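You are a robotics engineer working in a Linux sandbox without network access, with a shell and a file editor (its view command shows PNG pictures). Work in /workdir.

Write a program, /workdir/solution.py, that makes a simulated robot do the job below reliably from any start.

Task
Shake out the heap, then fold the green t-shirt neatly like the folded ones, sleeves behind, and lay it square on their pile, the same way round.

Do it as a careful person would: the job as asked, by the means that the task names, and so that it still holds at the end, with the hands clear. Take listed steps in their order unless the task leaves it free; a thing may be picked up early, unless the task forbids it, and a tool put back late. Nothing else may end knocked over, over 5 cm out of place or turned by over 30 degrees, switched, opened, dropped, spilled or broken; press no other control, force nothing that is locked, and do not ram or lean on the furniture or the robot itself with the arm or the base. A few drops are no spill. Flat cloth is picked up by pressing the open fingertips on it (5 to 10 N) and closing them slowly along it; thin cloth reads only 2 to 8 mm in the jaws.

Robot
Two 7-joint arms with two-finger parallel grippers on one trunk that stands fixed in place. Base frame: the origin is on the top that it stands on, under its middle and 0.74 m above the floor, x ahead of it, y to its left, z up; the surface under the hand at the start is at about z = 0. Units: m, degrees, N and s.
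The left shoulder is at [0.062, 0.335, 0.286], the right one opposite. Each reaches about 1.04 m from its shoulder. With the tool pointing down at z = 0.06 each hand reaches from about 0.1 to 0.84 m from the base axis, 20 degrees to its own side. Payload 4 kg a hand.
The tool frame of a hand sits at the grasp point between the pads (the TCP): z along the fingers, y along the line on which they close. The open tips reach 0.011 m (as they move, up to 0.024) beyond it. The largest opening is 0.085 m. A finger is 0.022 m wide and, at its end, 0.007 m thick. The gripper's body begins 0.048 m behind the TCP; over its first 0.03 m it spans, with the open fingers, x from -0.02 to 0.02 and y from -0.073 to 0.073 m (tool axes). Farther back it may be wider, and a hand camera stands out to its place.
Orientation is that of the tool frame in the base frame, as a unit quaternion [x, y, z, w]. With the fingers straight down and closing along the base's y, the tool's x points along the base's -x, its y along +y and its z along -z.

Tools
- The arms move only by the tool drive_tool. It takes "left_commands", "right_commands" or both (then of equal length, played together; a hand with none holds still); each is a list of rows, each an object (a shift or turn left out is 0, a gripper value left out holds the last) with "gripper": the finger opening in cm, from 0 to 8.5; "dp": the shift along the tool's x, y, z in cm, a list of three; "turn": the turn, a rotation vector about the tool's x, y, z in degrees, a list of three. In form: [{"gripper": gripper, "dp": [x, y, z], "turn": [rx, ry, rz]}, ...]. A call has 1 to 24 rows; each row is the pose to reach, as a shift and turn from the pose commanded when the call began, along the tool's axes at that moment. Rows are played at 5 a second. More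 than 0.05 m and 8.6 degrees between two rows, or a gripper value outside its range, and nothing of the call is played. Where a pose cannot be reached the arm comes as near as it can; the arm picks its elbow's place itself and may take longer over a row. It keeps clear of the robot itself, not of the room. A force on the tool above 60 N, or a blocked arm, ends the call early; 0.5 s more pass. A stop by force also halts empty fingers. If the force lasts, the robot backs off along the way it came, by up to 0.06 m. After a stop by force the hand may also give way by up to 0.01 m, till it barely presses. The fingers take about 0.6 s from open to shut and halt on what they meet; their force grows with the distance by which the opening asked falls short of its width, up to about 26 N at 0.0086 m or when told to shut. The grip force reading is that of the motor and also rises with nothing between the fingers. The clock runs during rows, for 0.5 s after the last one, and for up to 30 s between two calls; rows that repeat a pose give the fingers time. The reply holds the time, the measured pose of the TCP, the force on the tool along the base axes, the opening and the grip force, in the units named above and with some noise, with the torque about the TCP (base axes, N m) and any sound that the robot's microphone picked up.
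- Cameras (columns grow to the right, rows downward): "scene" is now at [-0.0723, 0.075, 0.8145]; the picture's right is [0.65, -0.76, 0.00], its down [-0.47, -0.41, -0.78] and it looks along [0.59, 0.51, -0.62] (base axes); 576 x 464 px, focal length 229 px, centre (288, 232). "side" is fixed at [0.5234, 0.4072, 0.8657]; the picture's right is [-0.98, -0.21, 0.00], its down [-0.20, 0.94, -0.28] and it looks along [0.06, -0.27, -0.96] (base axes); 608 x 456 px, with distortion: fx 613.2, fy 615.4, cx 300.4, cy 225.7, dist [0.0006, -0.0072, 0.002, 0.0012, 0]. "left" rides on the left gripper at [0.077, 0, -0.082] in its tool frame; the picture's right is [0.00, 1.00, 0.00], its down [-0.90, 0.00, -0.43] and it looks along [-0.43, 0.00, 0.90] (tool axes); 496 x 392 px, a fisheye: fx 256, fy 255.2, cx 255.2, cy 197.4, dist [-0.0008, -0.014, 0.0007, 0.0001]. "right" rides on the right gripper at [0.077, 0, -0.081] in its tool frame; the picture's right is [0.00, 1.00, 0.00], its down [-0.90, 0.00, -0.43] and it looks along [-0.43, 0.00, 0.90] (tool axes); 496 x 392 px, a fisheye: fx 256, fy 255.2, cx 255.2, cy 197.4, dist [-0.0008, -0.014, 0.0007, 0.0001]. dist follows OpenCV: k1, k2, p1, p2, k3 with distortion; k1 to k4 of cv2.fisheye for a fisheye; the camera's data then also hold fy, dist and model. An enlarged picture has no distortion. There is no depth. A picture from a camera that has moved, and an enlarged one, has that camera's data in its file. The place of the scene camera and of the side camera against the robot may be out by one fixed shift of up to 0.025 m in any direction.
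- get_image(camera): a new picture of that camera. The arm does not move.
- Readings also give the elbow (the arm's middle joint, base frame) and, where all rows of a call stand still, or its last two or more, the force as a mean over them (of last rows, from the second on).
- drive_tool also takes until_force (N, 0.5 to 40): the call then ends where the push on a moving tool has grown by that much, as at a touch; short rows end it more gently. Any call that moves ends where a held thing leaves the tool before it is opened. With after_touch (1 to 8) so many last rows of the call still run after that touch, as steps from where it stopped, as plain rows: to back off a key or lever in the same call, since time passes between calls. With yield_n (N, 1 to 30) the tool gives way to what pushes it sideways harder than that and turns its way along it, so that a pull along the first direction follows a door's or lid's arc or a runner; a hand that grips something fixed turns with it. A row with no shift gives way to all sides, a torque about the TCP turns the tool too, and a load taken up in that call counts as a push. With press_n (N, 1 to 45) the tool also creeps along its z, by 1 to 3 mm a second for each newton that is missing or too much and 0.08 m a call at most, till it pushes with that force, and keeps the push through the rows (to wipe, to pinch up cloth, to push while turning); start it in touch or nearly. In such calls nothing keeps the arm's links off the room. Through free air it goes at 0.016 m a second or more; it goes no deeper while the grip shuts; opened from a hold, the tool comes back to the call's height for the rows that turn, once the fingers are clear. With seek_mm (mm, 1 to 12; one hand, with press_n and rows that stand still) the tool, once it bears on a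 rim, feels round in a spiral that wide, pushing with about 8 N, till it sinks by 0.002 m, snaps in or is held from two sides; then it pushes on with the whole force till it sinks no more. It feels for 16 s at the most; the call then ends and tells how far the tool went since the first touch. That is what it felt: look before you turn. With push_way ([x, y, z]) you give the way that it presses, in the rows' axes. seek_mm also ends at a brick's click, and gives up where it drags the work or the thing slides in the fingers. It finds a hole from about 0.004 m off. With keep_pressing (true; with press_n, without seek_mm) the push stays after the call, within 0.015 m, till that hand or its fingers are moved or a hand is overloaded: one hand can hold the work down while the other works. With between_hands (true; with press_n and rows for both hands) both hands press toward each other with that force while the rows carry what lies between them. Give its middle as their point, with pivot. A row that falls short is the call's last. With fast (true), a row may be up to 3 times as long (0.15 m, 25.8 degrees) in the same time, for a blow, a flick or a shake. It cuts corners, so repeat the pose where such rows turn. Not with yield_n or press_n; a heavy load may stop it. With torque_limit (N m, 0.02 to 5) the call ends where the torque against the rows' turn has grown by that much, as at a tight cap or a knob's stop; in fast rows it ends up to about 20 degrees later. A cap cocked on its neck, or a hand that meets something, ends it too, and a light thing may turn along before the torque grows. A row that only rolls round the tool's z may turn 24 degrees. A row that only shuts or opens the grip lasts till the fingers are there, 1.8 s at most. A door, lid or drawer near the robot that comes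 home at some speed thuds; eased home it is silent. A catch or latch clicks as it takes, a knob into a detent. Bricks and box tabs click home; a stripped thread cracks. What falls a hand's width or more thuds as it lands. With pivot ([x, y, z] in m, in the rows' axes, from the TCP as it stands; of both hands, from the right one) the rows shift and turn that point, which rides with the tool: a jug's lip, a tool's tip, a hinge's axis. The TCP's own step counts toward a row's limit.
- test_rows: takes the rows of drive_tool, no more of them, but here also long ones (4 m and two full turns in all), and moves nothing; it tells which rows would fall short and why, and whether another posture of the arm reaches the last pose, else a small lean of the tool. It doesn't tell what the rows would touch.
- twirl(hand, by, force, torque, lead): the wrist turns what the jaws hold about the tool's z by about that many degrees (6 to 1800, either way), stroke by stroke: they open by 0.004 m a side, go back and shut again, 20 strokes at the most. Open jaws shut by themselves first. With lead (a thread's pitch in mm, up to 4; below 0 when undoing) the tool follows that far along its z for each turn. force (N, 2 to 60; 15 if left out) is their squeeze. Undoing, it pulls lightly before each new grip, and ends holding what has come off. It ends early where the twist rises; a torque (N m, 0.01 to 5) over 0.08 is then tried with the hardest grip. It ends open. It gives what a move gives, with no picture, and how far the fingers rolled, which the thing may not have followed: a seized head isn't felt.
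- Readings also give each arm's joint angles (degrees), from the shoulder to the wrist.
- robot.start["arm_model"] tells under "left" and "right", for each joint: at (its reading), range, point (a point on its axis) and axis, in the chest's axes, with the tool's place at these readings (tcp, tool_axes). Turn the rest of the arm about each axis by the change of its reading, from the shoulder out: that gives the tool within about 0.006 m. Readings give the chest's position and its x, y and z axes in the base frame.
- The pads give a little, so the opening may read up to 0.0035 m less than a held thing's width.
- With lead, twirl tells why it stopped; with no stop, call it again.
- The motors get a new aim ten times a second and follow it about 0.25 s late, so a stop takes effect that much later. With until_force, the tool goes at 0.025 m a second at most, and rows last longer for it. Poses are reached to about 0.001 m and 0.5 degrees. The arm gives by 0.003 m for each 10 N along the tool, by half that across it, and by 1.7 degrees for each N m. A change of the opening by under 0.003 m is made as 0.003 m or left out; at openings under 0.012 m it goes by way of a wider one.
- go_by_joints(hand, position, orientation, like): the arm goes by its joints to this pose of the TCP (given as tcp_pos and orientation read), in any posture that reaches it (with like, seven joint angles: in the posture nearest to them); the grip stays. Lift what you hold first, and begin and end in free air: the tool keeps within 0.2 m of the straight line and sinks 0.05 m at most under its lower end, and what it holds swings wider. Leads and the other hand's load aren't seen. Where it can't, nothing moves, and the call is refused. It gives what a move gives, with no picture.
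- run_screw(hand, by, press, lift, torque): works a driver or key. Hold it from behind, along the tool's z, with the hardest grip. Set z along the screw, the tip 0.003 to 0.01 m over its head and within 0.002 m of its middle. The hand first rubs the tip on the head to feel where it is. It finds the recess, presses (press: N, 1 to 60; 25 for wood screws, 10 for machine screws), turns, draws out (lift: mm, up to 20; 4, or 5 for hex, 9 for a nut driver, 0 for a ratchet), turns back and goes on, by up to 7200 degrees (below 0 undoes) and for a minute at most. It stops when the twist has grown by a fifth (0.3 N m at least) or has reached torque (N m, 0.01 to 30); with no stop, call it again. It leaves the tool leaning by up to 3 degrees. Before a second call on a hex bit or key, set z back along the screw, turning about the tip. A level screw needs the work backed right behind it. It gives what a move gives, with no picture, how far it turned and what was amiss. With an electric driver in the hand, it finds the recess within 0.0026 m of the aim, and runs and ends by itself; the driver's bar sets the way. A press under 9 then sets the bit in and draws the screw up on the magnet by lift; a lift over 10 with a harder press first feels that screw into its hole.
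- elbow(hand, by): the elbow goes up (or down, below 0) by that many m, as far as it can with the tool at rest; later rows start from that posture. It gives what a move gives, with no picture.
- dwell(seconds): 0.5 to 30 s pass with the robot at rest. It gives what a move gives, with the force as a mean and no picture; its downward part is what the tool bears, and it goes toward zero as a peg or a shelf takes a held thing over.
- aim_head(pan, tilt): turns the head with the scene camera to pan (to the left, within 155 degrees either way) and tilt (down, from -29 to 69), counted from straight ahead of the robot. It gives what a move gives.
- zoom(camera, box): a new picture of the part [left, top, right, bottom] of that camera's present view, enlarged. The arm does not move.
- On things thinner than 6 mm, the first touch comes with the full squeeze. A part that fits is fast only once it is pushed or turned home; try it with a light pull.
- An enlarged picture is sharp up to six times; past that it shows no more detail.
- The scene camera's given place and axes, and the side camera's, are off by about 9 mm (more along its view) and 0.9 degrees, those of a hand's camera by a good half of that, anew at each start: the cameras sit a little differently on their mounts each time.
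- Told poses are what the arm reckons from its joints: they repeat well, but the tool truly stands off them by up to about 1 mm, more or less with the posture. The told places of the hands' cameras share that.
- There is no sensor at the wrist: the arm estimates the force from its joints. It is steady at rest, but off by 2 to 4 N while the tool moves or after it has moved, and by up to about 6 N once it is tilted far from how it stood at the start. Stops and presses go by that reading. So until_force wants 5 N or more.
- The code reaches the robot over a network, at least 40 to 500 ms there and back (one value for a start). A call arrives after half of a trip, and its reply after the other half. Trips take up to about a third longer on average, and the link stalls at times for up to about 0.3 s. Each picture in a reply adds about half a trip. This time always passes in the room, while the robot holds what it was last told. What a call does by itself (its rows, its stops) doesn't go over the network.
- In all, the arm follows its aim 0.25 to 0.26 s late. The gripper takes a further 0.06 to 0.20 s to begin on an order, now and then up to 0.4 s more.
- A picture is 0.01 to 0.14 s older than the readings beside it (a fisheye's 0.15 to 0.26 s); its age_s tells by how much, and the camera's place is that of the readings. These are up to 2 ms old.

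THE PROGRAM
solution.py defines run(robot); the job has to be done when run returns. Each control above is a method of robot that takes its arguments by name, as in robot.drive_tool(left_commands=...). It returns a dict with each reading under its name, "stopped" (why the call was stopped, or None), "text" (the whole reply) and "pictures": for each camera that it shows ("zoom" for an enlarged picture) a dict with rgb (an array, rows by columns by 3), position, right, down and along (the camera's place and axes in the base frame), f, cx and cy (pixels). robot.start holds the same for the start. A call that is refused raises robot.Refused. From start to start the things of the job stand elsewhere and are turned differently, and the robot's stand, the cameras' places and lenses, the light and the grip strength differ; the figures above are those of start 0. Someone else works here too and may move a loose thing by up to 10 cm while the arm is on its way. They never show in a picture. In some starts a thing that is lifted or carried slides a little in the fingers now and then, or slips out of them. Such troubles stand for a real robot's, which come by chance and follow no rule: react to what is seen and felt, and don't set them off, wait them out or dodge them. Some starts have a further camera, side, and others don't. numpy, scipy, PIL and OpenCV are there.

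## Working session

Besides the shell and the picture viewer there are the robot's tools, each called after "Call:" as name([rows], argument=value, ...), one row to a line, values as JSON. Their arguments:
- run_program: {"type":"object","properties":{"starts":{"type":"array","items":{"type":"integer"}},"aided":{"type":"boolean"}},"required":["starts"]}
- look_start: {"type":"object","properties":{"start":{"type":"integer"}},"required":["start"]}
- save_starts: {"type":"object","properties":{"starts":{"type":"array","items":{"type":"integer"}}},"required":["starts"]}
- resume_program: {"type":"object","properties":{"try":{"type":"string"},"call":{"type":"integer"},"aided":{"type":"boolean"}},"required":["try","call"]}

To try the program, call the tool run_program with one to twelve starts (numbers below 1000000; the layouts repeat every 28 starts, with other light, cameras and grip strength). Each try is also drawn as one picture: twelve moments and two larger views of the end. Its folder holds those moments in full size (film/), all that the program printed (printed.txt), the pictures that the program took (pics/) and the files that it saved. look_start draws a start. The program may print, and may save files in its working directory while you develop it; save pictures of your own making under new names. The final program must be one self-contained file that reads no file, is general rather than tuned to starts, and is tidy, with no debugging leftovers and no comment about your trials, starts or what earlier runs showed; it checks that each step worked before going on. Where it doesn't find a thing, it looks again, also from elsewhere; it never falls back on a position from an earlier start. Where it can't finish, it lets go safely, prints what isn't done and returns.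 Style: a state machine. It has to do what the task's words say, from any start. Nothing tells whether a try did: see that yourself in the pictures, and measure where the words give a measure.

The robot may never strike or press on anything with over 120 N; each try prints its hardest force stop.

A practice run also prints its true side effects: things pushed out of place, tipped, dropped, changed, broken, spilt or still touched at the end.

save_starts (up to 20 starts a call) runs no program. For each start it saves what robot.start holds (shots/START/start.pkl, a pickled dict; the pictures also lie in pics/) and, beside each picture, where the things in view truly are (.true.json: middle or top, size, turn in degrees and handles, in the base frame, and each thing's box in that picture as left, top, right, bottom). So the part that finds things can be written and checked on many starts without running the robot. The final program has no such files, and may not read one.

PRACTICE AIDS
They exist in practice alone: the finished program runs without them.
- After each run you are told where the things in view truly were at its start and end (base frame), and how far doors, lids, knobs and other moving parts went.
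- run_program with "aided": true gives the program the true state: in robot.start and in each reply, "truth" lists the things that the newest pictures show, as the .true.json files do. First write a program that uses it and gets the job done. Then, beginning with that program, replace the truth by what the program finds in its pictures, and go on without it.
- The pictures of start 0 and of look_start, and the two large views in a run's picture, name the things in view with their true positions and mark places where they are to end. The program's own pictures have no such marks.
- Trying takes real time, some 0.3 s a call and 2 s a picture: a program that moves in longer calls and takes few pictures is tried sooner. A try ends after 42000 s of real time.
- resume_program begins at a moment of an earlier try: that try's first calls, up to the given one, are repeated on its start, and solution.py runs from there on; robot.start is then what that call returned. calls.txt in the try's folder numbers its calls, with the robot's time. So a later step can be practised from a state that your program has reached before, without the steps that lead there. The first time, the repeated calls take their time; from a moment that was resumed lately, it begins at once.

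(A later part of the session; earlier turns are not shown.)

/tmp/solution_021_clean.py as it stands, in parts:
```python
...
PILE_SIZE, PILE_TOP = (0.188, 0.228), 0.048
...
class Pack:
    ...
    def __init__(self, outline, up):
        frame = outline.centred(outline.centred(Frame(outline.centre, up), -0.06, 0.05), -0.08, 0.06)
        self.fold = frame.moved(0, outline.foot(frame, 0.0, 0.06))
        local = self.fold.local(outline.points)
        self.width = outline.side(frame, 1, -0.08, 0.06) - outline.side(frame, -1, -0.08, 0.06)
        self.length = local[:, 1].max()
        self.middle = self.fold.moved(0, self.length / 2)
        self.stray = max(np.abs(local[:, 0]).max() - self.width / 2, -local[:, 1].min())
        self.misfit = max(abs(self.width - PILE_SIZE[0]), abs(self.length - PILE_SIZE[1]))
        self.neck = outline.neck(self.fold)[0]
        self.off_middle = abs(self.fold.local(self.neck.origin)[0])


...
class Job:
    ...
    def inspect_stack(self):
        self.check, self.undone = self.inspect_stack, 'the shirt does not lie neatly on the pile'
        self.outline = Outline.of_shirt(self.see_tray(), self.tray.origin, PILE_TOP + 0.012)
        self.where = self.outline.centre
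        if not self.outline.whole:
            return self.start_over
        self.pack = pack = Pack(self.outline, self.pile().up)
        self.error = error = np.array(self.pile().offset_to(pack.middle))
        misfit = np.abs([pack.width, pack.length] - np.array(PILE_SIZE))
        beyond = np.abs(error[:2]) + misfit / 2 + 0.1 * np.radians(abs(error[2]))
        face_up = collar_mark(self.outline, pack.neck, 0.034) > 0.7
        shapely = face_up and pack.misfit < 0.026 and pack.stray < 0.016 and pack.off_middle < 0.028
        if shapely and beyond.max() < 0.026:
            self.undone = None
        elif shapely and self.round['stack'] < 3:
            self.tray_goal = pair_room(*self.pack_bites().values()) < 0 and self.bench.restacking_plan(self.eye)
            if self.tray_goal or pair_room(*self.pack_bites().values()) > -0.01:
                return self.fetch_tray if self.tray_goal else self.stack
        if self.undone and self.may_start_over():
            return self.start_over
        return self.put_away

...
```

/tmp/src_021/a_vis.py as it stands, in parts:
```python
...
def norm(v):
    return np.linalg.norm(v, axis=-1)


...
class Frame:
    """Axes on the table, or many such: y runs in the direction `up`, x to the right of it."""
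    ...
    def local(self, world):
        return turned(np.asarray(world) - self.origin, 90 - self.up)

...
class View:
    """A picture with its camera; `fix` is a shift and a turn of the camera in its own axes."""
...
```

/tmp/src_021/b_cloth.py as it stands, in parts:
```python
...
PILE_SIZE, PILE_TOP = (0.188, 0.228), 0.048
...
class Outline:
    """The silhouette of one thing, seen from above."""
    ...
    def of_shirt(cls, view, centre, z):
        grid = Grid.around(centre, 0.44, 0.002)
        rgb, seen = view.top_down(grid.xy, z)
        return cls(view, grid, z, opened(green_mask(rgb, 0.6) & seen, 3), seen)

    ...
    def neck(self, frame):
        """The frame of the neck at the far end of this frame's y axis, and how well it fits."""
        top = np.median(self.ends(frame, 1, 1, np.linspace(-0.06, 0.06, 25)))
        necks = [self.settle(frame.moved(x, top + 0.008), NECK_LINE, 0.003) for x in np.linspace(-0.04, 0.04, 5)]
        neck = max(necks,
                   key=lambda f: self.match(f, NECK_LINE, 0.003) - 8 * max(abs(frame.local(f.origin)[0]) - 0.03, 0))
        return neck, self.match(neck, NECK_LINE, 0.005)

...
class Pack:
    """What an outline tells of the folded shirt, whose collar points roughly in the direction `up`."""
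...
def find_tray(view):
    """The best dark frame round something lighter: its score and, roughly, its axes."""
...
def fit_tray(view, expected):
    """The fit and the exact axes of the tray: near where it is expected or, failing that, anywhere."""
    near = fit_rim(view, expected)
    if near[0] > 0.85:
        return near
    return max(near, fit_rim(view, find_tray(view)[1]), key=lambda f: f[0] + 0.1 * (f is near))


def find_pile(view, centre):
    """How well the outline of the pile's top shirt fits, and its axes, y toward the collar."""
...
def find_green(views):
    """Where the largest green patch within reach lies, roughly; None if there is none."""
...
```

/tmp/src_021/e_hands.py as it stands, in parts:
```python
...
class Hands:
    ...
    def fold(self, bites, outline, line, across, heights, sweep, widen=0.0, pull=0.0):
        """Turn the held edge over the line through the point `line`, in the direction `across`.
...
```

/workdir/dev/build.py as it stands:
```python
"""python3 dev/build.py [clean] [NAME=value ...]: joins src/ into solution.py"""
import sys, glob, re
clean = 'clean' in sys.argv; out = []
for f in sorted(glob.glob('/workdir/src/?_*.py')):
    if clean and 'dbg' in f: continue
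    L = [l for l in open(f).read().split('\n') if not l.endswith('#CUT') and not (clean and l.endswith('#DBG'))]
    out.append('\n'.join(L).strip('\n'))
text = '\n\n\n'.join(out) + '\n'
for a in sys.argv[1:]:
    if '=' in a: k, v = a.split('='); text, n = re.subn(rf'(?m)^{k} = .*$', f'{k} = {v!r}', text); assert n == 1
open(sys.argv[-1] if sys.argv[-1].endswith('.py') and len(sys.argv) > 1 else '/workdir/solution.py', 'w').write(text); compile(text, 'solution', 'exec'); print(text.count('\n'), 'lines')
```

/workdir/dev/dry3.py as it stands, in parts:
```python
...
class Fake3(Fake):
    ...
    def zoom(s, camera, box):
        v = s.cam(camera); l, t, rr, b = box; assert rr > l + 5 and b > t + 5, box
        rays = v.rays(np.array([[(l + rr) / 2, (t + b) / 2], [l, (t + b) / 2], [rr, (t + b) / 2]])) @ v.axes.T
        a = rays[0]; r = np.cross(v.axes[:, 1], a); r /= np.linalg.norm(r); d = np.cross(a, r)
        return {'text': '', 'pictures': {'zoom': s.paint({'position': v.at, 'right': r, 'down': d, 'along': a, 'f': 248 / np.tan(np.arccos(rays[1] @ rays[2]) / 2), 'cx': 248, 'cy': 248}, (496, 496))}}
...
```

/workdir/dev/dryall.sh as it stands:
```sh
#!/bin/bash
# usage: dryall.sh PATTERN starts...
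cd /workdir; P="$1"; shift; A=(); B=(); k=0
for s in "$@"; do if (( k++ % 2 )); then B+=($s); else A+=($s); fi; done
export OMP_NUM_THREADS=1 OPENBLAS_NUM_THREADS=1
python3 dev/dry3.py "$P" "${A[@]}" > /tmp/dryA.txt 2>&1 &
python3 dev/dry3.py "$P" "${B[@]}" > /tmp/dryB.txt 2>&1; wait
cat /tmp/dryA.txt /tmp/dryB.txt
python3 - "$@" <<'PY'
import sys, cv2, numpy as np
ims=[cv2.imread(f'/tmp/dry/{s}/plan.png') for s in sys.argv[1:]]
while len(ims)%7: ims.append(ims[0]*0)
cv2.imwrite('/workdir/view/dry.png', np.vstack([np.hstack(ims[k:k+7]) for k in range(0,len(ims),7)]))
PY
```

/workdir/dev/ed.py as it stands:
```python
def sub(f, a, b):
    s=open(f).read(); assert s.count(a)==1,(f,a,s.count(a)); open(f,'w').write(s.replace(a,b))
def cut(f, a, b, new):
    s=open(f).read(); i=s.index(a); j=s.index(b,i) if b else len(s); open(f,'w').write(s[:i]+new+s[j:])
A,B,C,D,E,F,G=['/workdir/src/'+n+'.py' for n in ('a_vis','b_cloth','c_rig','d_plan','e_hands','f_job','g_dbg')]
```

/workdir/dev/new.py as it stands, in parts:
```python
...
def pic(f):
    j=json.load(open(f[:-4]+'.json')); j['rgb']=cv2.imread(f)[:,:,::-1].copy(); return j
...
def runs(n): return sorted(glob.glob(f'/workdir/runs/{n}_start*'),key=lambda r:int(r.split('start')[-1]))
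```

View /workdir/view/b.jpg

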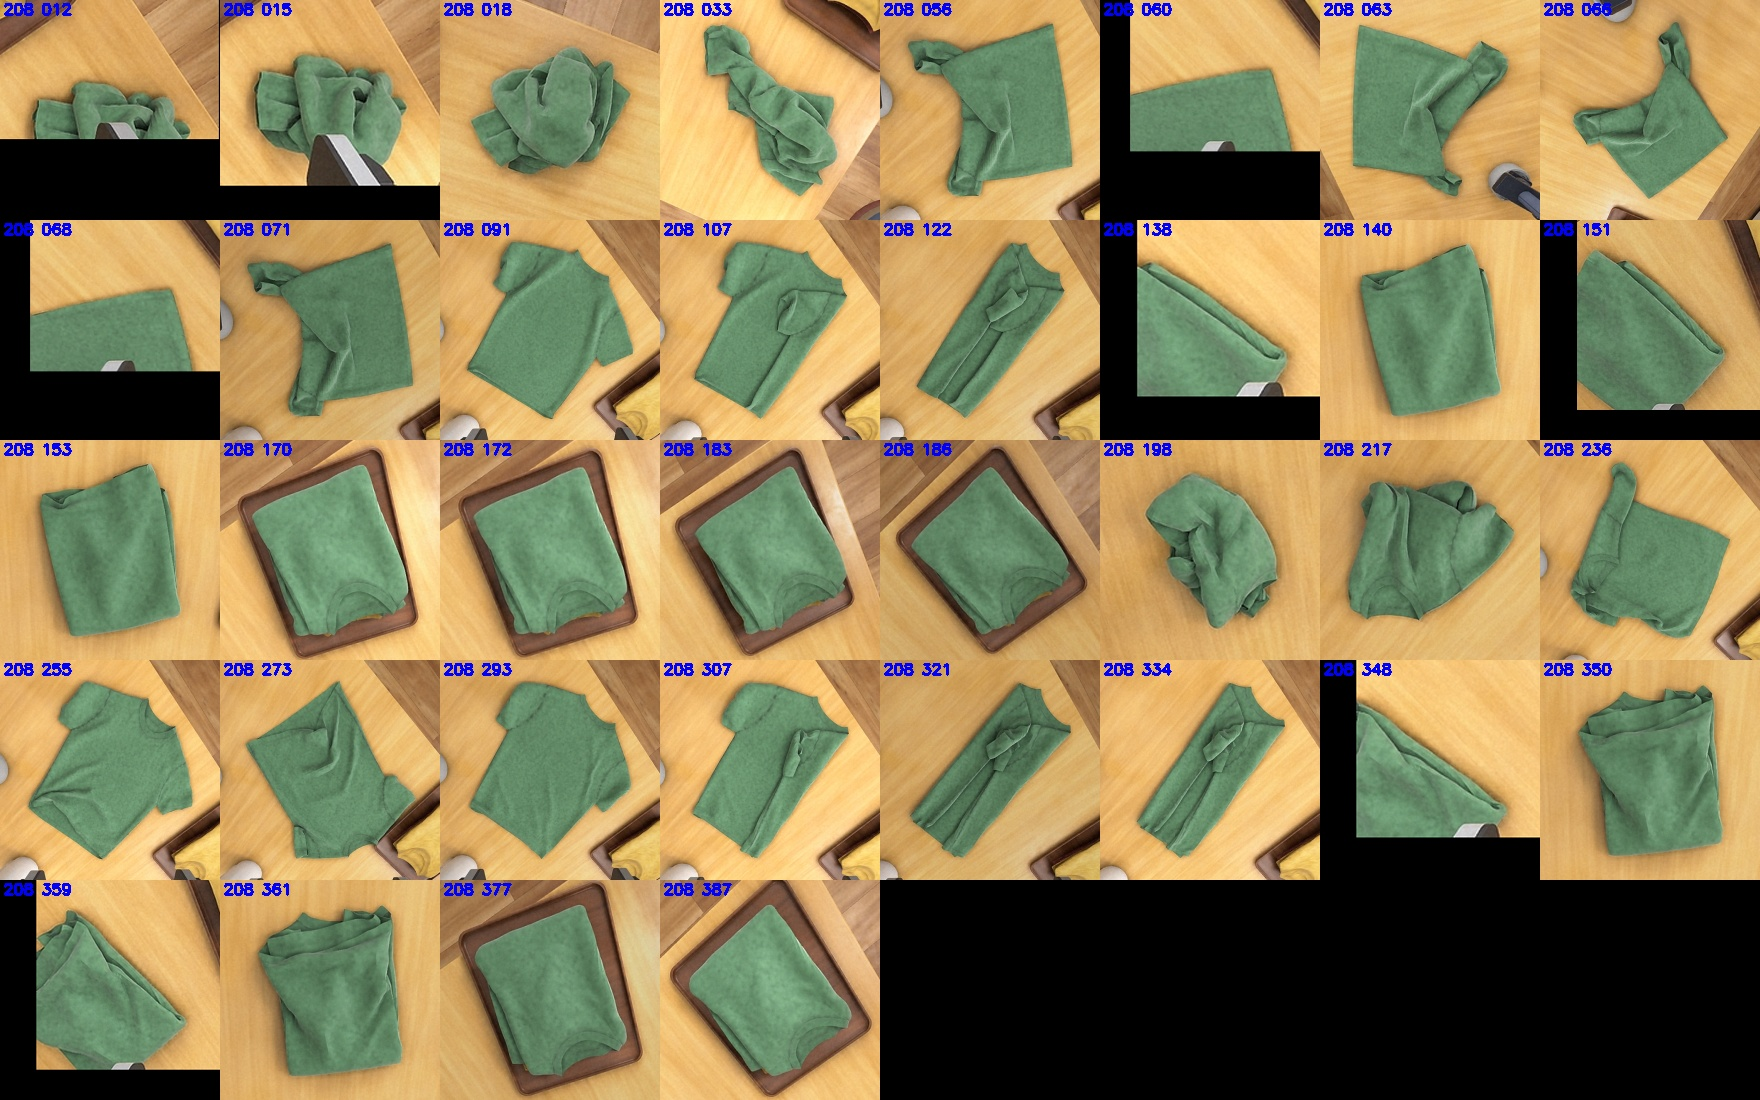

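View /workdir/view/a.jpg

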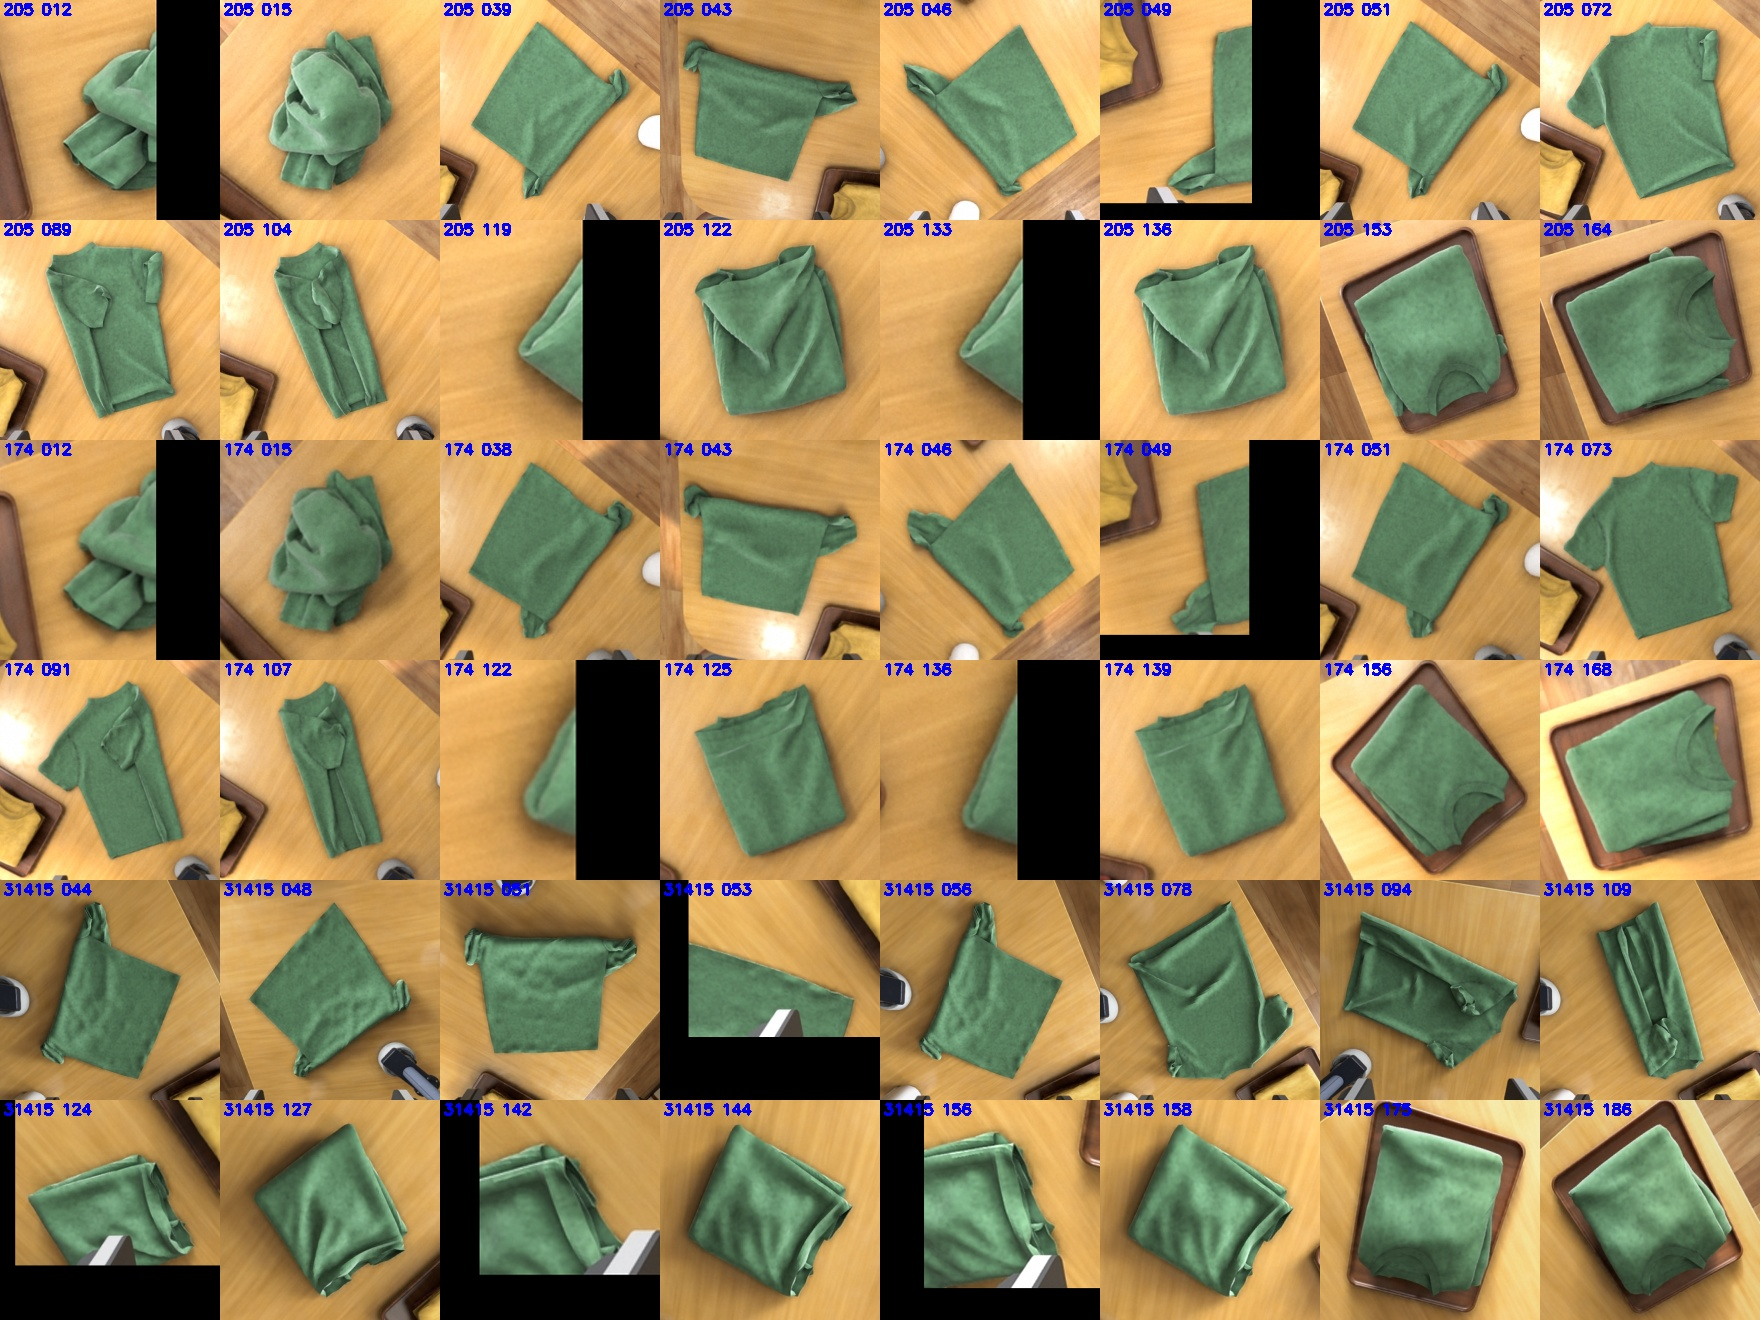

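```bash
cd /workdir; cat > dev/breadth.py <<'EOF'
from new import *
for b in sys.argv[1:]:
  for run in runs(b):
    s=run.split('start')[-1]; zs=sorted(glob.glob(run+'/pics/*zoom.png')); out=[]
    for f in zs[:4]:
        v=View(pic(f)); fit,home=fit_tray(v,find_tray(v)[1]); pf,pile=find_pile(v,home.origin)
        if fit>0.6 and pf>0.65: break
    for f in zs[-2:]:
        v=View(pic(f)); c=find_green([v]); o=Outline.of_shirt(v,c,PILE_TOP+0.012); t=fit_tray(v,Frame(c,home.up))
        if t[0]<0.6 or norm(t[1].origin-c)>0.06: continue
        up=max((t[1].up,t[1].up+180),key=lambda a:o.neck(Pack(o,a).fold)[1]); p=Pack(o,up)
        out.append('%.1f/%.1f/n%.1f'%(100*np.ptp(p.fold.local(o.points)[:,0]),100*p.width,100*p.off_middle))
    print(s,*out,end=' | ')
  print()
EOF
python3 dev/breadth.py 016 021 022
```

```text
141 19.7/17.7/n0.7 19.7/17.8/n0.7 | 144 19.9/18.9/n0.5 20.2/19.2/n0.4 | 145 21.8/20.0/n1.3 21.7/19.9/n1.3 | 148 17.8/17.4/n0.8 17.8/17.2/n0.7 | 151 19.4/17.9/n1.0 19.3/17.9/n1.0 | 154 19.2/17.9/n1.0 19.4/17.9/n1.0 | 155 18.5/17.5/n1.9 18.6/17.4/n1.9 | 157 18.6/18.0/n0.9 18.4/17.9/n1.0 | 159 20.1/18.9/n0.9 20.2/18.9/n1.0 | 162 21.5/19.4/n1.1 21.6/19.4/n1.5 | 165 20.1/18.9/n0.5 20.1/18.7/n0.5 | 166 21.3/19.2/n1.2 21.4/19.3/n1.2 | 
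168 20.5/19.6/n1.1 20.6/19.6/n1.0 | 171 19.0/17.2/n0.0 18.9/17.1/n0.1 | 174 20.1/18.6/n1.3 20.1/18.6/n1.4 | 178 19.3/18.5/n1.8 19.4/18.7/n1.8 | 181 19.5/18.4/n1.5 19.4/18.4/n1.5 | 184 20.2/19.4/n0.8 20.2/19.3/n0.9 | 186 18.9/18.2/n0.1 18.9/18.1/n0.1 | 188 21.1/19.4/n1.7 21.2/19.4/n1.7 | 189 18.3/16.8/n0.4 18.4/17.1/n0.4 | 191 19.6/18.2/n0.6 19.6/18.1/n0.6 | 192 18.9/17.5/n0.1 18.9/17.4/n0.1 | 195 18.7/17.8/n0.4 18.9/17.7/n0.4 | 
197 18.6/17.8/n0.1 18.5/17.9/n0.1 | 198 19.8/18.7/n0.2 19.8/18.8/n0.2 | 203 20.9/20.5/n0.1 20.9/20.5/n0.0 | 205 22.2/20.2/n1.0 22.3/20.5/n1.0 | 208 19.8/18.4/n2.2 19.7/18.4/n2.2 | 218 18.5/17.6/n0.7 18.6/17.6/n0.5 | 5003 20.2/19.1/n1.0 20.2/19.1/n0.9 | 31415 20.7/19.1/n2.1 20.8/19.1/n2.0 | 77777 19.4/18.7/n0.4 19.5/18.8/n0.2 | 123456 19.5/18.1/n0.9 19.7/18.3/n0.8 | 654321 18.4/17.3/n0.2 18.4/17.5/n0.2 | 900014 19.7/18.7/n1.4 19.6/18.8/n1.4 | 
```

```bash
cd /workdir; python3 - <<'EOF'
import sys; sys.path.insert(0,'dev')
from ed import *
sub(B,"        self.misfit = max(abs(self.width - PILE_SIZE[0]), abs(self.length - PILE_SIZE[1]))",
      "        too_wide, too_narrow = np.ptp(local[:, 0]) - PILE_SIZE[0], PILE_SIZE[0] - self.width\n        self.misfit = max(too_wide, too_narrow, abs(self.length - PILE_SIZE[1]))")
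sub(F,"pack.misfit < 0.026 and pack.stray < 0.016 and pack.off_middle < 0.028","pack.misfit < 0.026 and pack.stray < 0.015 and pack.off_middle < 0.025")
EOF
python3 dev/build.py /tmp/sol.py && dev/dryall.sh 'FAILED|Not done|lies folded|Error' 9 12 | grep -v cpu | cut -c1-170; python3 dev/build.py clean; diff /tmp/solution_021_clean.py solution.py; cp solution.py /tmp/solution_023_clean.py
```

```text
1757 lines
== start 9
The shirt lies folded on the pile.
clock 366.0 {'survey': 1, 'shake_out': 1, 'spread': 3, 'fold_side': 2, 'fold_hem': 1, 'fetch_tray': 1, 'stack': 1, 'return_tray': 1}
== start 12
The shirt lies folded on the pile.
clock 385.3 {'survey': 1, 'fetch': 1, 'shake_out': 1, 'spread': 3, 'fold_side': 2, 'fold_hem': 1, 'fetch_tray': 1, 'stack': 1, 'return_tray': 1}
1685 lines
388c388,389
<         self.misfit = max(abs(self.width - PILE_SIZE[0]), abs(self.length - PILE_SIZE[1]))
---
>         too_wide, too_narrow = np.ptp(local[:, 0]) - PILE_SIZE[0], PILE_SIZE[0] - self.width
>         self.misfit = max(too_wide, too_narrow, abs(self.length - PILE_SIZE[1]))
1655c1656
<         shapely = face_up and pack.misfit < 0.026 and pack.stray < 0.016 and pack.off_middle < 0.028
---
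>         shapely = face_up and pack.misfit < 0.026 and pack.stray < 0.015 and pack.off_middle < 0.025
```

Call:
run_program(starts=[233,236,229,232,235,238,239,249,250,226,240,244], aided=false)

```text
start 233: the program ran to its end; ended at 380 s after 134 calls; force stops 0; side effects: none; picture: runs/023_start233/film.png
truly, at the start (base frame, m): green t-shirt middle [0.546, -0.122, 0.032], its own corners (two of the hem, then the upper outer ends) [[0.623, -0.14, 0.001], [0.551, -0.127, 0.001], [0.526, -0.013, 0.001], [0.576, -0.211, 0.001]], the middle of its top edge [0.472, -0.076, 0.005], 21% lying open; folded yellow t-shirt middle [0.556, 0.208, 0.037], turned -173.0 degrees; folded red t-shirt middle [0.564, 0.208, 0.016], turned -175.0 degrees; laundry tray middle [0.559, 0.211, 0.007], turned -174.0 degrees
truly, at the end (base frame, m): green t-shirt middle [0.559, 0.217, 0.06], its own corners (two of the hem, then the upper outer ends) [[0.632, 0.123, 0.053], [0.512, 0.136, 0.065], [0.603, 0.198, 0.064], [0.517, 0.185, 0.057]], the middle of its top edge [0.567, 0.101, 0.049], 28% lying open
The shirt lies folded on the pile.

start 236: the program ran to its end; ended at 564 s after 180 calls; force stops 0; side effects: none; picture: runs/023_start236/film.png
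truly, at the start (base frame, m): green t-shirt middle [0.461, -0.521, 0.032], its own corners (two of the hem, then the upper outer ends) [[0.519, -0.576, 0.001], [0.463, -0.528, 0.001], [0.499, -0.418, 0.001], [0.443, -0.614, 0.001]], the middle of its top edge [0.42, -0.445, 0.005], 20% lying open; folded yellow t-shirt middle [0.688, -0.244, 0.037], turned 134.0 degrees; folded red t-shirt middle [0.69, -0.244, 0.016], turned 131.0 degrees; laundry tray middle [0.692, -0.244, 0.007], turned 133.0 degrees
truly, at the end (base frame, m): green t-shirt middle [0.701, -0.226, 0.062], its own corners (two of the hem, then the upper outer ends) [[0.675, -0.317, 0.062], [0.605, -0.251, 0.059], [0.671, -0.272, 0.063], [0.724, -0.28, 0.074]], the middle of its top edge [0.626, -0.307, 0.049], 28% lying open
The shirt lies folded on the pile.

start 229: the program ran to its end; ended at 629 s after 202 calls; force stops 0; side effects: none; picture: runs/023_start229/film.png
truly, at the start (base frame, m): green t-shirt middle [0.558, 0.405, 0.032], its own corners (two of the hem, then the upper outer ends) [[0.613, 0.462, 0.001], [0.565, 0.407, 0.001], [0.454, 0.443, 0.001], [0.651, 0.386, 0.001]], the middle of its top edge [0.481, 0.364, 0.005], 21% lying open; folded yellow t-shirt middle [0.319, 0.614, 0.037], turned -135.0 degrees; folded red t-shirt middle [0.319, 0.616, 0.016], turned -138.0 degrees; laundry tray middle [0.319, 0.618, 0.007], turned -136.0 degrees
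truly, at the end (base frame, m): green t-shirt middle [0.307, 0.626, 0.061], its own corners (two of the hem, then the upper outer ends) [[0.409, 0.584, 0.058], [0.32, 0.524, 0.049], [0.324, 0.601, 0.067], [0.323, 0.631, 0.059]], the middle of its top edge [0.41, 0.57, 0.052], 29% lying open; folded yellow t-shirt middle [0.32, 0.61, 0.037], turned -136.0 degrees; folded red t-shirt middle [0.32, 0.613, 0.016], turned -138.0 degrees; laundry tray middle [0.32, 0.614, 0.007], turned -137.0 degrees
truly, parts that move: brown carton left top flap turns from 90 (shut) to 0 (open) degrees: 0 at the start, 0 to 0 on the way, 0 at the end; brown carton front top flap turns from 90 (shut) to 0 (open) degrees: 0 at the start, 0 to 0 on the way, 0 at the end; brown carton back top flap turns from 90 (shut) to 0 (open) degrees: 0 at the start, 0 to 0 on the way, 0 at the end
The shirt lies folded on the pile.

start 232: the program ran to its end; ended at 1651 s after 601 calls; force stops 0; side effects: none; picture: runs/023_start232/film.png
truly, at the start (base frame, m): green t-shirt middle [0.561, -0.124, 0.032], its own corners (two of the hem, then the upper outer ends) [[0.638, -0.104, 0.001], [0.568, -0.126, 0.001], [0.494, -0.036, 0.001], [0.629, -0.189, 0.001]], the middle of its top edge [0.474, -0.117, 0.005], 21% lying open; folded yellow t-shirt middle [0.571, 0.185, 0.037], turned 180.0 degrees; folded red t-shirt middle [0.574, 0.187, 0.016], turned 177.0 degrees; laundry tray middle [0.574, 0.188, 0.007], turned 179.0 degrees
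truly, at the end (base frame, m): green t-shirt middle [0.563, 0.182, 0.06], its own corners (two of the hem, then the upper outer ends) [[0.6, 0.087, 0.064], [0.517, 0.076, 0.054], [0.612, 0.167, 0.058], [0.532, 0.155, 0.069]], the middle of its top edge [0.563, 0.071, 0.05], 27% lying open
truly, parts that move: brown carton back top flap turns from 90 (shut) to 0 (open) degrees: 0 at the start, 0 to 0 on the way, 0 at the end; brown carton front top flap turns from 90 (shut) to 0 (open) degrees: 0 at the start, 0 to 0 on the way, 0 at the end; brown carton left top flap turns from 90 (shut) to 0 (open) degrees: 0 at the start, 0 to 0 on the way, 0 at the end
fetch: stopped in row 7 (left hand): the held thing left the tool; the commanded pose is now the measured one
fetch: something is in the way of the fingers
fetch: something is in the way of the fingers
fetch: something is in the way of the fingers
fetch: something is in the way of the fingers
fetch: something is in the way of the fingers
fetch: something is in the way of the fingers
fetch: something is in the way of the fingers
spread: an arm fell short
The shirt lies folded on the pile.

start 235: the program ran to its end; ended at 777 s after 251 calls; force stops 0; side effects: none; picture: runs/023_start235/film.png
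truly, at the start (base frame, m): green t-shirt middle [0.6, 0.398, 0.032], its own corners (two of the hem, then the upper outer ends) [[0.659, 0.452, 0.001], [0.608, 0.4, 0.001], [0.5, 0.444, 0.001], [0.692, 0.373, 0.001]], the middle of its top edge [0.521, 0.363, 0.005], 21% lying open; folded yellow t-shirt middle [0.352, 0.636, 0.037], turned -142.0 degrees; folded red t-shirt middle [0.349, 0.635, 0.016], turned -144.0 degrees; laundry tray middle [0.352, 0.64, 0.007], turned -143.0 degrees
truly, at the end (base frame, m): green t-shirt middle [0.345, 0.646, 0.062], its own corners (two of the hem, then the upper outer ends) [[0.445, 0.596, 0.055], [0.337, 0.523, 0.056], [0.346, 0.612, 0.068], [0.366, 0.656, 0.059]], the middle of its top edge [0.426, 0.566, 0.05], 27% lying open; folded yellow t-shirt middle [0.352, 0.634, 0.037], turned -142.0 degrees; folded red t-shirt middle [0.349, 0.633, 0.016], turned -145.0 degrees; laundry tray middle [0.352, 0.638, 0.007], turned -143.0 degrees
truly, parts that move: brown carton left top flap turns from 90 (shut) to 0 (open) degrees: 0 at the start, 0 to 0 on the way, 0 at the end; brown carton front top flap turns from 90 (shut) to 0 (open) degrees: 0 at the start, 0 to 0 on the way, 0 at the end; brown carton back top flap turns from 90 (shut) to 0 (open) degrees: 0 at the start, 0 to 0 on the way, 0 at the end
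fetch_tray: stopped in row 18 (left hand): the force on the tool changed by as much as was asked; the commanded pose now lies on the row's line, as far along as the tool got
fetch_tray: stopped in row 8 (left hand): the force on the tool changed by as much as was asked; the commanded pose now lies on the row's line, as far along as the tool got
The shirt lies folded on the pile.

start 238: the program ran to its end; ended at 520 s after 166 calls; force stops 0; side effects: none; picture: runs/023_start238/film.png
truly, at the start (base frame, m): green t-shirt middle [0.546, 0.431, 0.032], its own corners (two of the hem, then the upper outer ends) [[0.617, 0.467, 0.001], [0.554, 0.43, 0.001], [0.461, 0.502, 0.001], [0.627, 0.382, 0.001]], the middle of its top edge [0.46, 0.418, 0.005], 20% lying open; folded yellow t-shirt middle [0.326, 0.643, 0.037], turned -134.0 degrees; folded red t-shirt middle [0.327, 0.646, 0.016], turned -136.0 degrees; laundry tray middle [0.326, 0.647, 0.007], turned -135.0 degrees
truly, at the end (base frame, m): green t-shirt middle [0.314, 0.655, 0.063], its own corners (two of the hem, then the upper outer ends) [[0.415, 0.625, 0.049], [0.363, 0.563, 0.053], [0.336, 0.62, 0.066], [0.334, 0.603, 0.079]], the middle of its top edge [0.394, 0.576, 0.049], 26% lying open; folded yellow t-shirt middle [0.326, 0.641, 0.037], turned -133.0 degrees; folded red t-shirt middle [0.328, 0.644, 0.016], turned -136.0 degrees; laundry tray middle [0.327, 0.645, 0.007], turned -135.0 degrees
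truly, parts that move: brown carton left top flap turns from 90 (shut) to 0 (open) degrees: 0 at the start, 0 to 0 on the way, 0 at the end; brown carton front top flap turns from 90 (shut) to 0 (open) degrees: 0 at the start, 0 to 0 on the way, 0 at the end; brown carton back top flap turns from 90 (shut) to 0 (open) degrees: 0 at the start, 0 to 0 on the way, 0 at the end
The shirt lies folded on the pile.

start 239: the program ran to its end; ended at 1709 s after 536 calls; force stops 0; side effects: none; picture: runs/023_start239/film.png
truly, at the start (base frame, m): green t-shirt middle [0.462, 0.342, 0.032], its own corners (two of the hem, then the upper outer ends) [[0.512, 0.404, 0.001], [0.469, 0.345, 0.001], [0.355, 0.373, 0.001], [0.556, 0.331, 0.001]], the middle of its top edge [0.388, 0.296, 0.005], 21% lying open; folded yellow t-shirt middle [0.227, 0.593, 0.037], turned -134.0 degrees; folded red t-shirt middle [0.228, 0.596, 0.016], turned -137.0 degrees; laundry tray middle [0.227, 0.597, 0.007], turned -135.0 degrees
truly, at the end (base frame, m): green t-shirt middle [0.211, 0.583, 0.06], its own corners (two of the hem, then the upper outer ends) [[0.328, 0.547, 0.054], [0.263, 0.472, 0.058], [0.256, 0.613, 0.062], [0.246, 0.554, 0.063]], the middle of its top edge [0.284, 0.503, 0.054], 26% lying open; folded yellow t-shirt middle [0.221, 0.574, 0.037], turned -134.0 degrees; folded red t-shirt middle [0.223, 0.578, 0.016], turned -136.0 degrees; laundry tray middle [0.221, 0.579, 0.007], turned -135.0 degrees
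truly, parts that move: brown carton left top flap turns from 90 (shut) to 0 (open) degrees: 0 at the start, 0 to 0 on the way, 0 at the end; brown carton front top flap turns from 90 (shut) to 0 (open) degrees: 0 at the start, 0 to 0 on the way, 0 at the end; brown carton back top flap turns from 90 (shut) to 0 (open) degrees: 0 at the start, 0 to 0 on the way, 0 at the end
shake_out: stopped in row 13 (right hand): the held thing left the tool; the commanded pose is now the measured one
fetch_tray: stopped in row 15 (left hand): the force on the tool changed by as much as was asked; the commanded pose now lies on the row's line, as far along as the tool got
The shirt lies folded on the pile.

start 249: the program ran to its end; ended at 392 s after 133 calls; force stops 0; side effects: none; picture: runs/023_start249/film.png
truly, at the start (base frame, m): green t-shirt middle [0.648, -0.156, 0.032], its own corners (two of the hem, then the upper outer ends) [[0.727, -0.162, 0.001], [0.654, -0.16, 0.001], [0.612, -0.051, 0.001], [0.692, -0.239, 0.001]], the middle of its top edge [0.568, -0.122, 0.005], 20% lying open; folded yellow t-shirt middle [0.595, 0.208, 0.037], turned -175.0 degrees; folded red t-shirt middle [0.601, 0.208, 0.016], turned -178.0 degrees; laundry tray middle [0.598, 0.211, 0.007], turned -176.0 degrees
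truly, at the end (base frame, m): green t-shirt middle [0.596, 0.225, 0.063], its own corners (two of the hem, then the upper outer ends) [[0.653, 0.143, 0.049], [0.547, 0.162, 0.057], [0.631, 0.199, 0.073], [0.593, 0.202, 0.066]], the middle of its top edge [0.595, 0.104, 0.049], 28% lying open
The shirt lies folded on the pile.

start 250: the program ran to its end; ended at 1408 s after 430 calls; force stops 0; side effects: none; picture: runs/023_start250/film.png
truly, at the start (base frame, m): green t-shirt middle [0.577, 0.339, 0.032], its own corners (two of the hem, then the upper outer ends) [[0.639, 0.388, 0.001], [0.585, 0.34, 0.001], [0.48, 0.391, 0.001], [0.666, 0.307, 0.001]], the middle of its top edge [0.495, 0.309, 0.005], 21% lying open; folded yellow t-shirt middle [0.285, 0.557, 0.037], turned -128.0 degrees; folded red t-shirt middle [0.29, 0.563, 0.016], turned -130.0 degrees; laundry tray middle [0.284, 0.561, 0.007], turned -129.0 degrees
truly, at the end (base frame, m): green t-shirt middle [0.273, 0.567, 0.062], its own corners (two of the hem, then the upper outer ends) [[0.381, 0.549, 0.053], [0.285, 0.463, 0.064], [0.307, 0.532, 0.07], [0.292, 0.529, 0.063]], the middle of its top edge [0.371, 0.515, 0.049], 28% lying open; folded yellow t-shirt middle [0.29, 0.558, 0.037], turned -127.0 degrees; folded red t-shirt middle [0.295, 0.564, 0.016], turned -130.0 degrees; laundry tray middle [0.29, 0.562, 0.007], turned -129.0 degrees
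truly, parts that move: brown carton left top flap turns from 90 (shut) to 0 (open) degrees: 0 at the start, 0 to 0 on the way, 0 at the end; brown carton front top flap turns from 90 (shut) to 0 (open) degrees: 0 at the start, 0 to 0 on the way, 0 at the end; brown carton back top flap turns from 90 (shut) to 0 (open) degrees: 0 at the start, 0 to 0 on the way, 0 at the end
The shirt lies folded on the pile.

start 226: the program ran to its end; ended at 454 s after 153 calls; force stops 0; side effects: none; picture: runs/023_start226/film.png
truly, at the start (base frame, m): green t-shirt middle [0.56, 0.33, 0.032], its own corners (two of the hem, then the upper outer ends) [[0.631, 0.365, 0.001], [0.567, 0.329, 0.001], [0.475, 0.401, 0.001], [0.641, 0.281, 0.001]], the middle of its top edge [0.474, 0.317, 0.005], 20% lying open; folded yellow t-shirt middle [0.295, 0.582, 0.037], turned -130.0 degrees; folded red t-shirt middle [0.3, 0.586, 0.016], turned -132.0 degrees; laundry tray middle [0.295, 0.586, 0.007], turned -131.0 degrees
truly, at the end (base frame, m): green t-shirt middle [0.297, 0.581, 0.06], its own corners (two of the hem, then the upper outer ends) [[0.397, 0.551, 0.053], [0.34, 0.465, 0.052], [0.34, 0.603, 0.057], [0.356, 0.572, 0.064]], the middle of its top edge [0.387, 0.516, 0.049], 28% lying open; folded yellow t-shirt middle [0.3, 0.576, 0.037], turned -130.0 degrees; folded red t-shirt middle [0.304, 0.579, 0.016], turned -133.0 degrees; laundry tray middle [0.3, 0.58, 0.007], turned -132.0 degrees
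truly, parts that move: brown carton left top flap turns from 90 (shut) to 0 (open) degrees: 0 at the start, 0 to 0 on the way, 0 at the end; brown carton front top flap turns from 90 (shut) to 0 (open) degrees: 0 at the start, 0 to 0 on the way, 0 at the end; brown carton back top flap turns from 90 (shut) to 0 (open) degrees: 0 at the start, 0 to 0 on the way, 0 at the end
The shirt lies folded on the pile.

start 240: the program ran to its end; ended at 481 s after 146 calls; force stops 0; side effects: none; picture: runs/023_start240/film.png
truly, at the start (base frame, m): green t-shirt middle [0.408, -0.448, 0.032], its own corners (two of the hem, then the upper outer ends) [[0.477, -0.486, 0.001], [0.412, -0.454, 0.001], [0.42, -0.338, 0.001], [0.413, -0.542, 0.001]], the middle of its top edge [0.35, -0.383, 0.005], 20% lying open; folded yellow t-shirt middle [0.609, -0.194, 0.037], turned 141.0 degrees; folded red t-shirt middle [0.613, -0.199, 0.016], turned 138.0 degrees; laundry tray middle [0.613, -0.194, 0.007], turned 139.0 degrees
truly, at the end (base frame, m): green t-shirt middle [0.616, -0.186, 0.063], its own corners (two of the hem, then the upper outer ends) [[0.604, -0.282, 0.06], [0.528, -0.22, 0.065], [0.59, -0.225, 0.062], [0.59, -0.231, 0.073]], the middle of its top edge [0.547, -0.275, 0.05], 28% lying open
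The shirt lies folded on the pile.

start 244: the program ran to its end; ended at 1216 s after 374 calls; force stops 0; side effects: none; picture: runs/023_start244/film.png
truly, at the start (base frame, m): green t-shirt middle [0.488, 0.324, 0.032], its own corners (two of the hem, then the upper outer ends) [[0.527, 0.393, 0.001], [0.494, 0.328, 0.001], [0.378, 0.336, 0.001], [0.582, 0.329, 0.001]], the middle of its top edge [0.424, 0.266, 0.005], 20% lying open; folded yellow t-shirt middle [0.27, 0.533, 0.037], turned -135.0 degrees; folded red t-shirt middle [0.27, 0.536, 0.016], turned -138.0 degrees; laundry tray middle [0.27, 0.537, 0.007], turned -136.0 degrees
truly, at the end (base frame, m): green t-shirt middle [0.261, 0.535, 0.06], its own corners (two of the hem, then the upper outer ends) [[0.364, 0.504, 0.057], [0.311, 0.438, 0.051], [0.274, 0.515, 0.053], [0.328, 0.519, 0.069]], the middle of its top edge [0.331, 0.446, 0.05], 28% lying open; folded yellow t-shirt middle [0.269, 0.52, 0.037], turned -135.0 degrees; folded red t-shirt middle [0.269, 0.523, 0.016], turned -138.0 degrees; laundry tray middle [0.269, 0.525, 0.007], turned -137.0 degrees
truly, parts that move: brown carton left top flap turns from 90 (shut) to 0 (open) degrees: 0 at the start, 0 to 0 on the way, 0 at the end; brown carton front top flap turns from 90 (shut) to 0 (open) degrees: 0 at the start, 0 to 0 on the way, 0 at the end; brown carton back top flap turns from 90 (shut) to 0 (open) degrees: 0 at the start, 0 to 0 on the way, 0 at the end
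The shirt lies folded on the pile.
```

```bash
cd /workdir; cmp solution.py /tmp/solution_023_clean.py && echo same; python3 dev/fin.py 023; python3 dev/breadth.py 023
```

```text
same
226 fit 0.85 size [18.7 23.1] turn 2.6 edges [0.5 0.3 0.2 0.6] extremes [-0.5  1.1 -0.1] stray 1.1 neck 0.5 tray [-0.3  0.6 -1.2]
229 fit 0.94 size [20.2 22.1] turn 2.7 edges [-0.8  0.5 -0.3 -1. ] extremes [-1.2  0.7 -0.6] stray 0.3 neck 2.2 tray [-0.2  0.3  0. ]
232 fit 0.90 size [19.  21.6] turn 1.5 edges [-0.1  0.   1.1 -0. ] extremes [-0.3  0.3  1. ] stray 0.5 neck 0.1 tray [ 0.8  1.1 -2.4]
233 fit 1.00 size [18.5 22.6] turn 0.8 edges [ 0.1 -0.2  0.3  0. ] extremes [-1.   0.2  0.2] stray 0.9 neck 1.0 tray [-0.4 -0.   0. ]
235 fit 1.00 size [17.9 22.2] turn -1.3 edges [ 0.4 -0.3  0.3 -0.6] extremes [-0.4  0.4  0.1] stray 0.9 neck 1.3 tray [0.2 0.1 0. ]
236 fit 0.98 size [19.7 22.5] turn 0.2 edges [ 0.1  0.9 -1.  -1.3] extremes [-0.5  1.1 -1.2] stray 0.5 neck 0.8 tray [-0.   0.2  0.4]
238 fit 1.00 size [18.8 22.3] turn 1.9 edges [-0.3 -0.4 -0.6 -1. ] extremes [-0.7 -0.  -0.7] stray 0.3 neck 0.9 tray [ 0.2 -0.   0. ]
239 fit 0.88 size [17.3 22.2] turn 0.0 edges [ 1.3 -0.4  0.1 -0.6] extremes [ 0.1  0.5 -0.2] stray 1.2 neck 0.7 tray [1.2 0.8 0. ]
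240 fit 0.97 size [18.2 21.8] turn 2.0 edges [ 0.1 -0.5  0.1 -0.9] extremes [-0.6 -0.2 -0.4] stray 0.6 neck 0.0 tray [ 0.   0.4 -1.2]
244 fit 0.87 size [18.8 22.5] turn 1.4 edges [ 0.   0.1 -0.5 -0.9] extremes [-0.6  0.3 -0.6] stray 0.5 neck 1.8 tray [0.4 0.8 0. ]
249 fit 0.95 size [19.2 23. ] turn 1.4 edges [-0.3  0.2 -0.5 -0.2] extremes [-1.   0.6 -0.6] stray 0.7 neck 1.2 tray [-0.2 -0.1 -0.4]
250 fit 1.00 size [18.7 22.7] turn 1.8 edges [ 0.1  0.3 -1.  -1.1] extremes [-0.7  0.8 -1.2] stray 0.9 neck 1.0 tray [-0.7  0.3 -0.4]
226 20.4/18.6/n0.7 20.5/18.7/n0.6 | 229 20.8/20.2/n2.2 20.8/20.2/n2.2 | 232 19.6/19.0/n0.0 19.4/19.0/n0.1 | 233 20.1/18.5/n1.0 20.1/18.6/n1.0 | 235 19.8/18.1/n1.2 19.7/18.0/n1.3 | 236 20.5/19.7/n0.8 20.5/19.7/n0.9 | 238 19.4/18.7/n0.9 19.4/18.7/n0.9 | 239 19.2/17.3/n0.6 19.3/17.3/n0.6 | 240 19.2/18.3/n0.1 19.2/18.1/n0.0 | 244 19.9/18.9/n1.8 19.8/18.9/n1.8 | 249 20.3/19.2/n1.1 20.4/19.0/n1.2 | 250 20.2/18.6/n1.1 20.3/18.7/n1.0 | 
```

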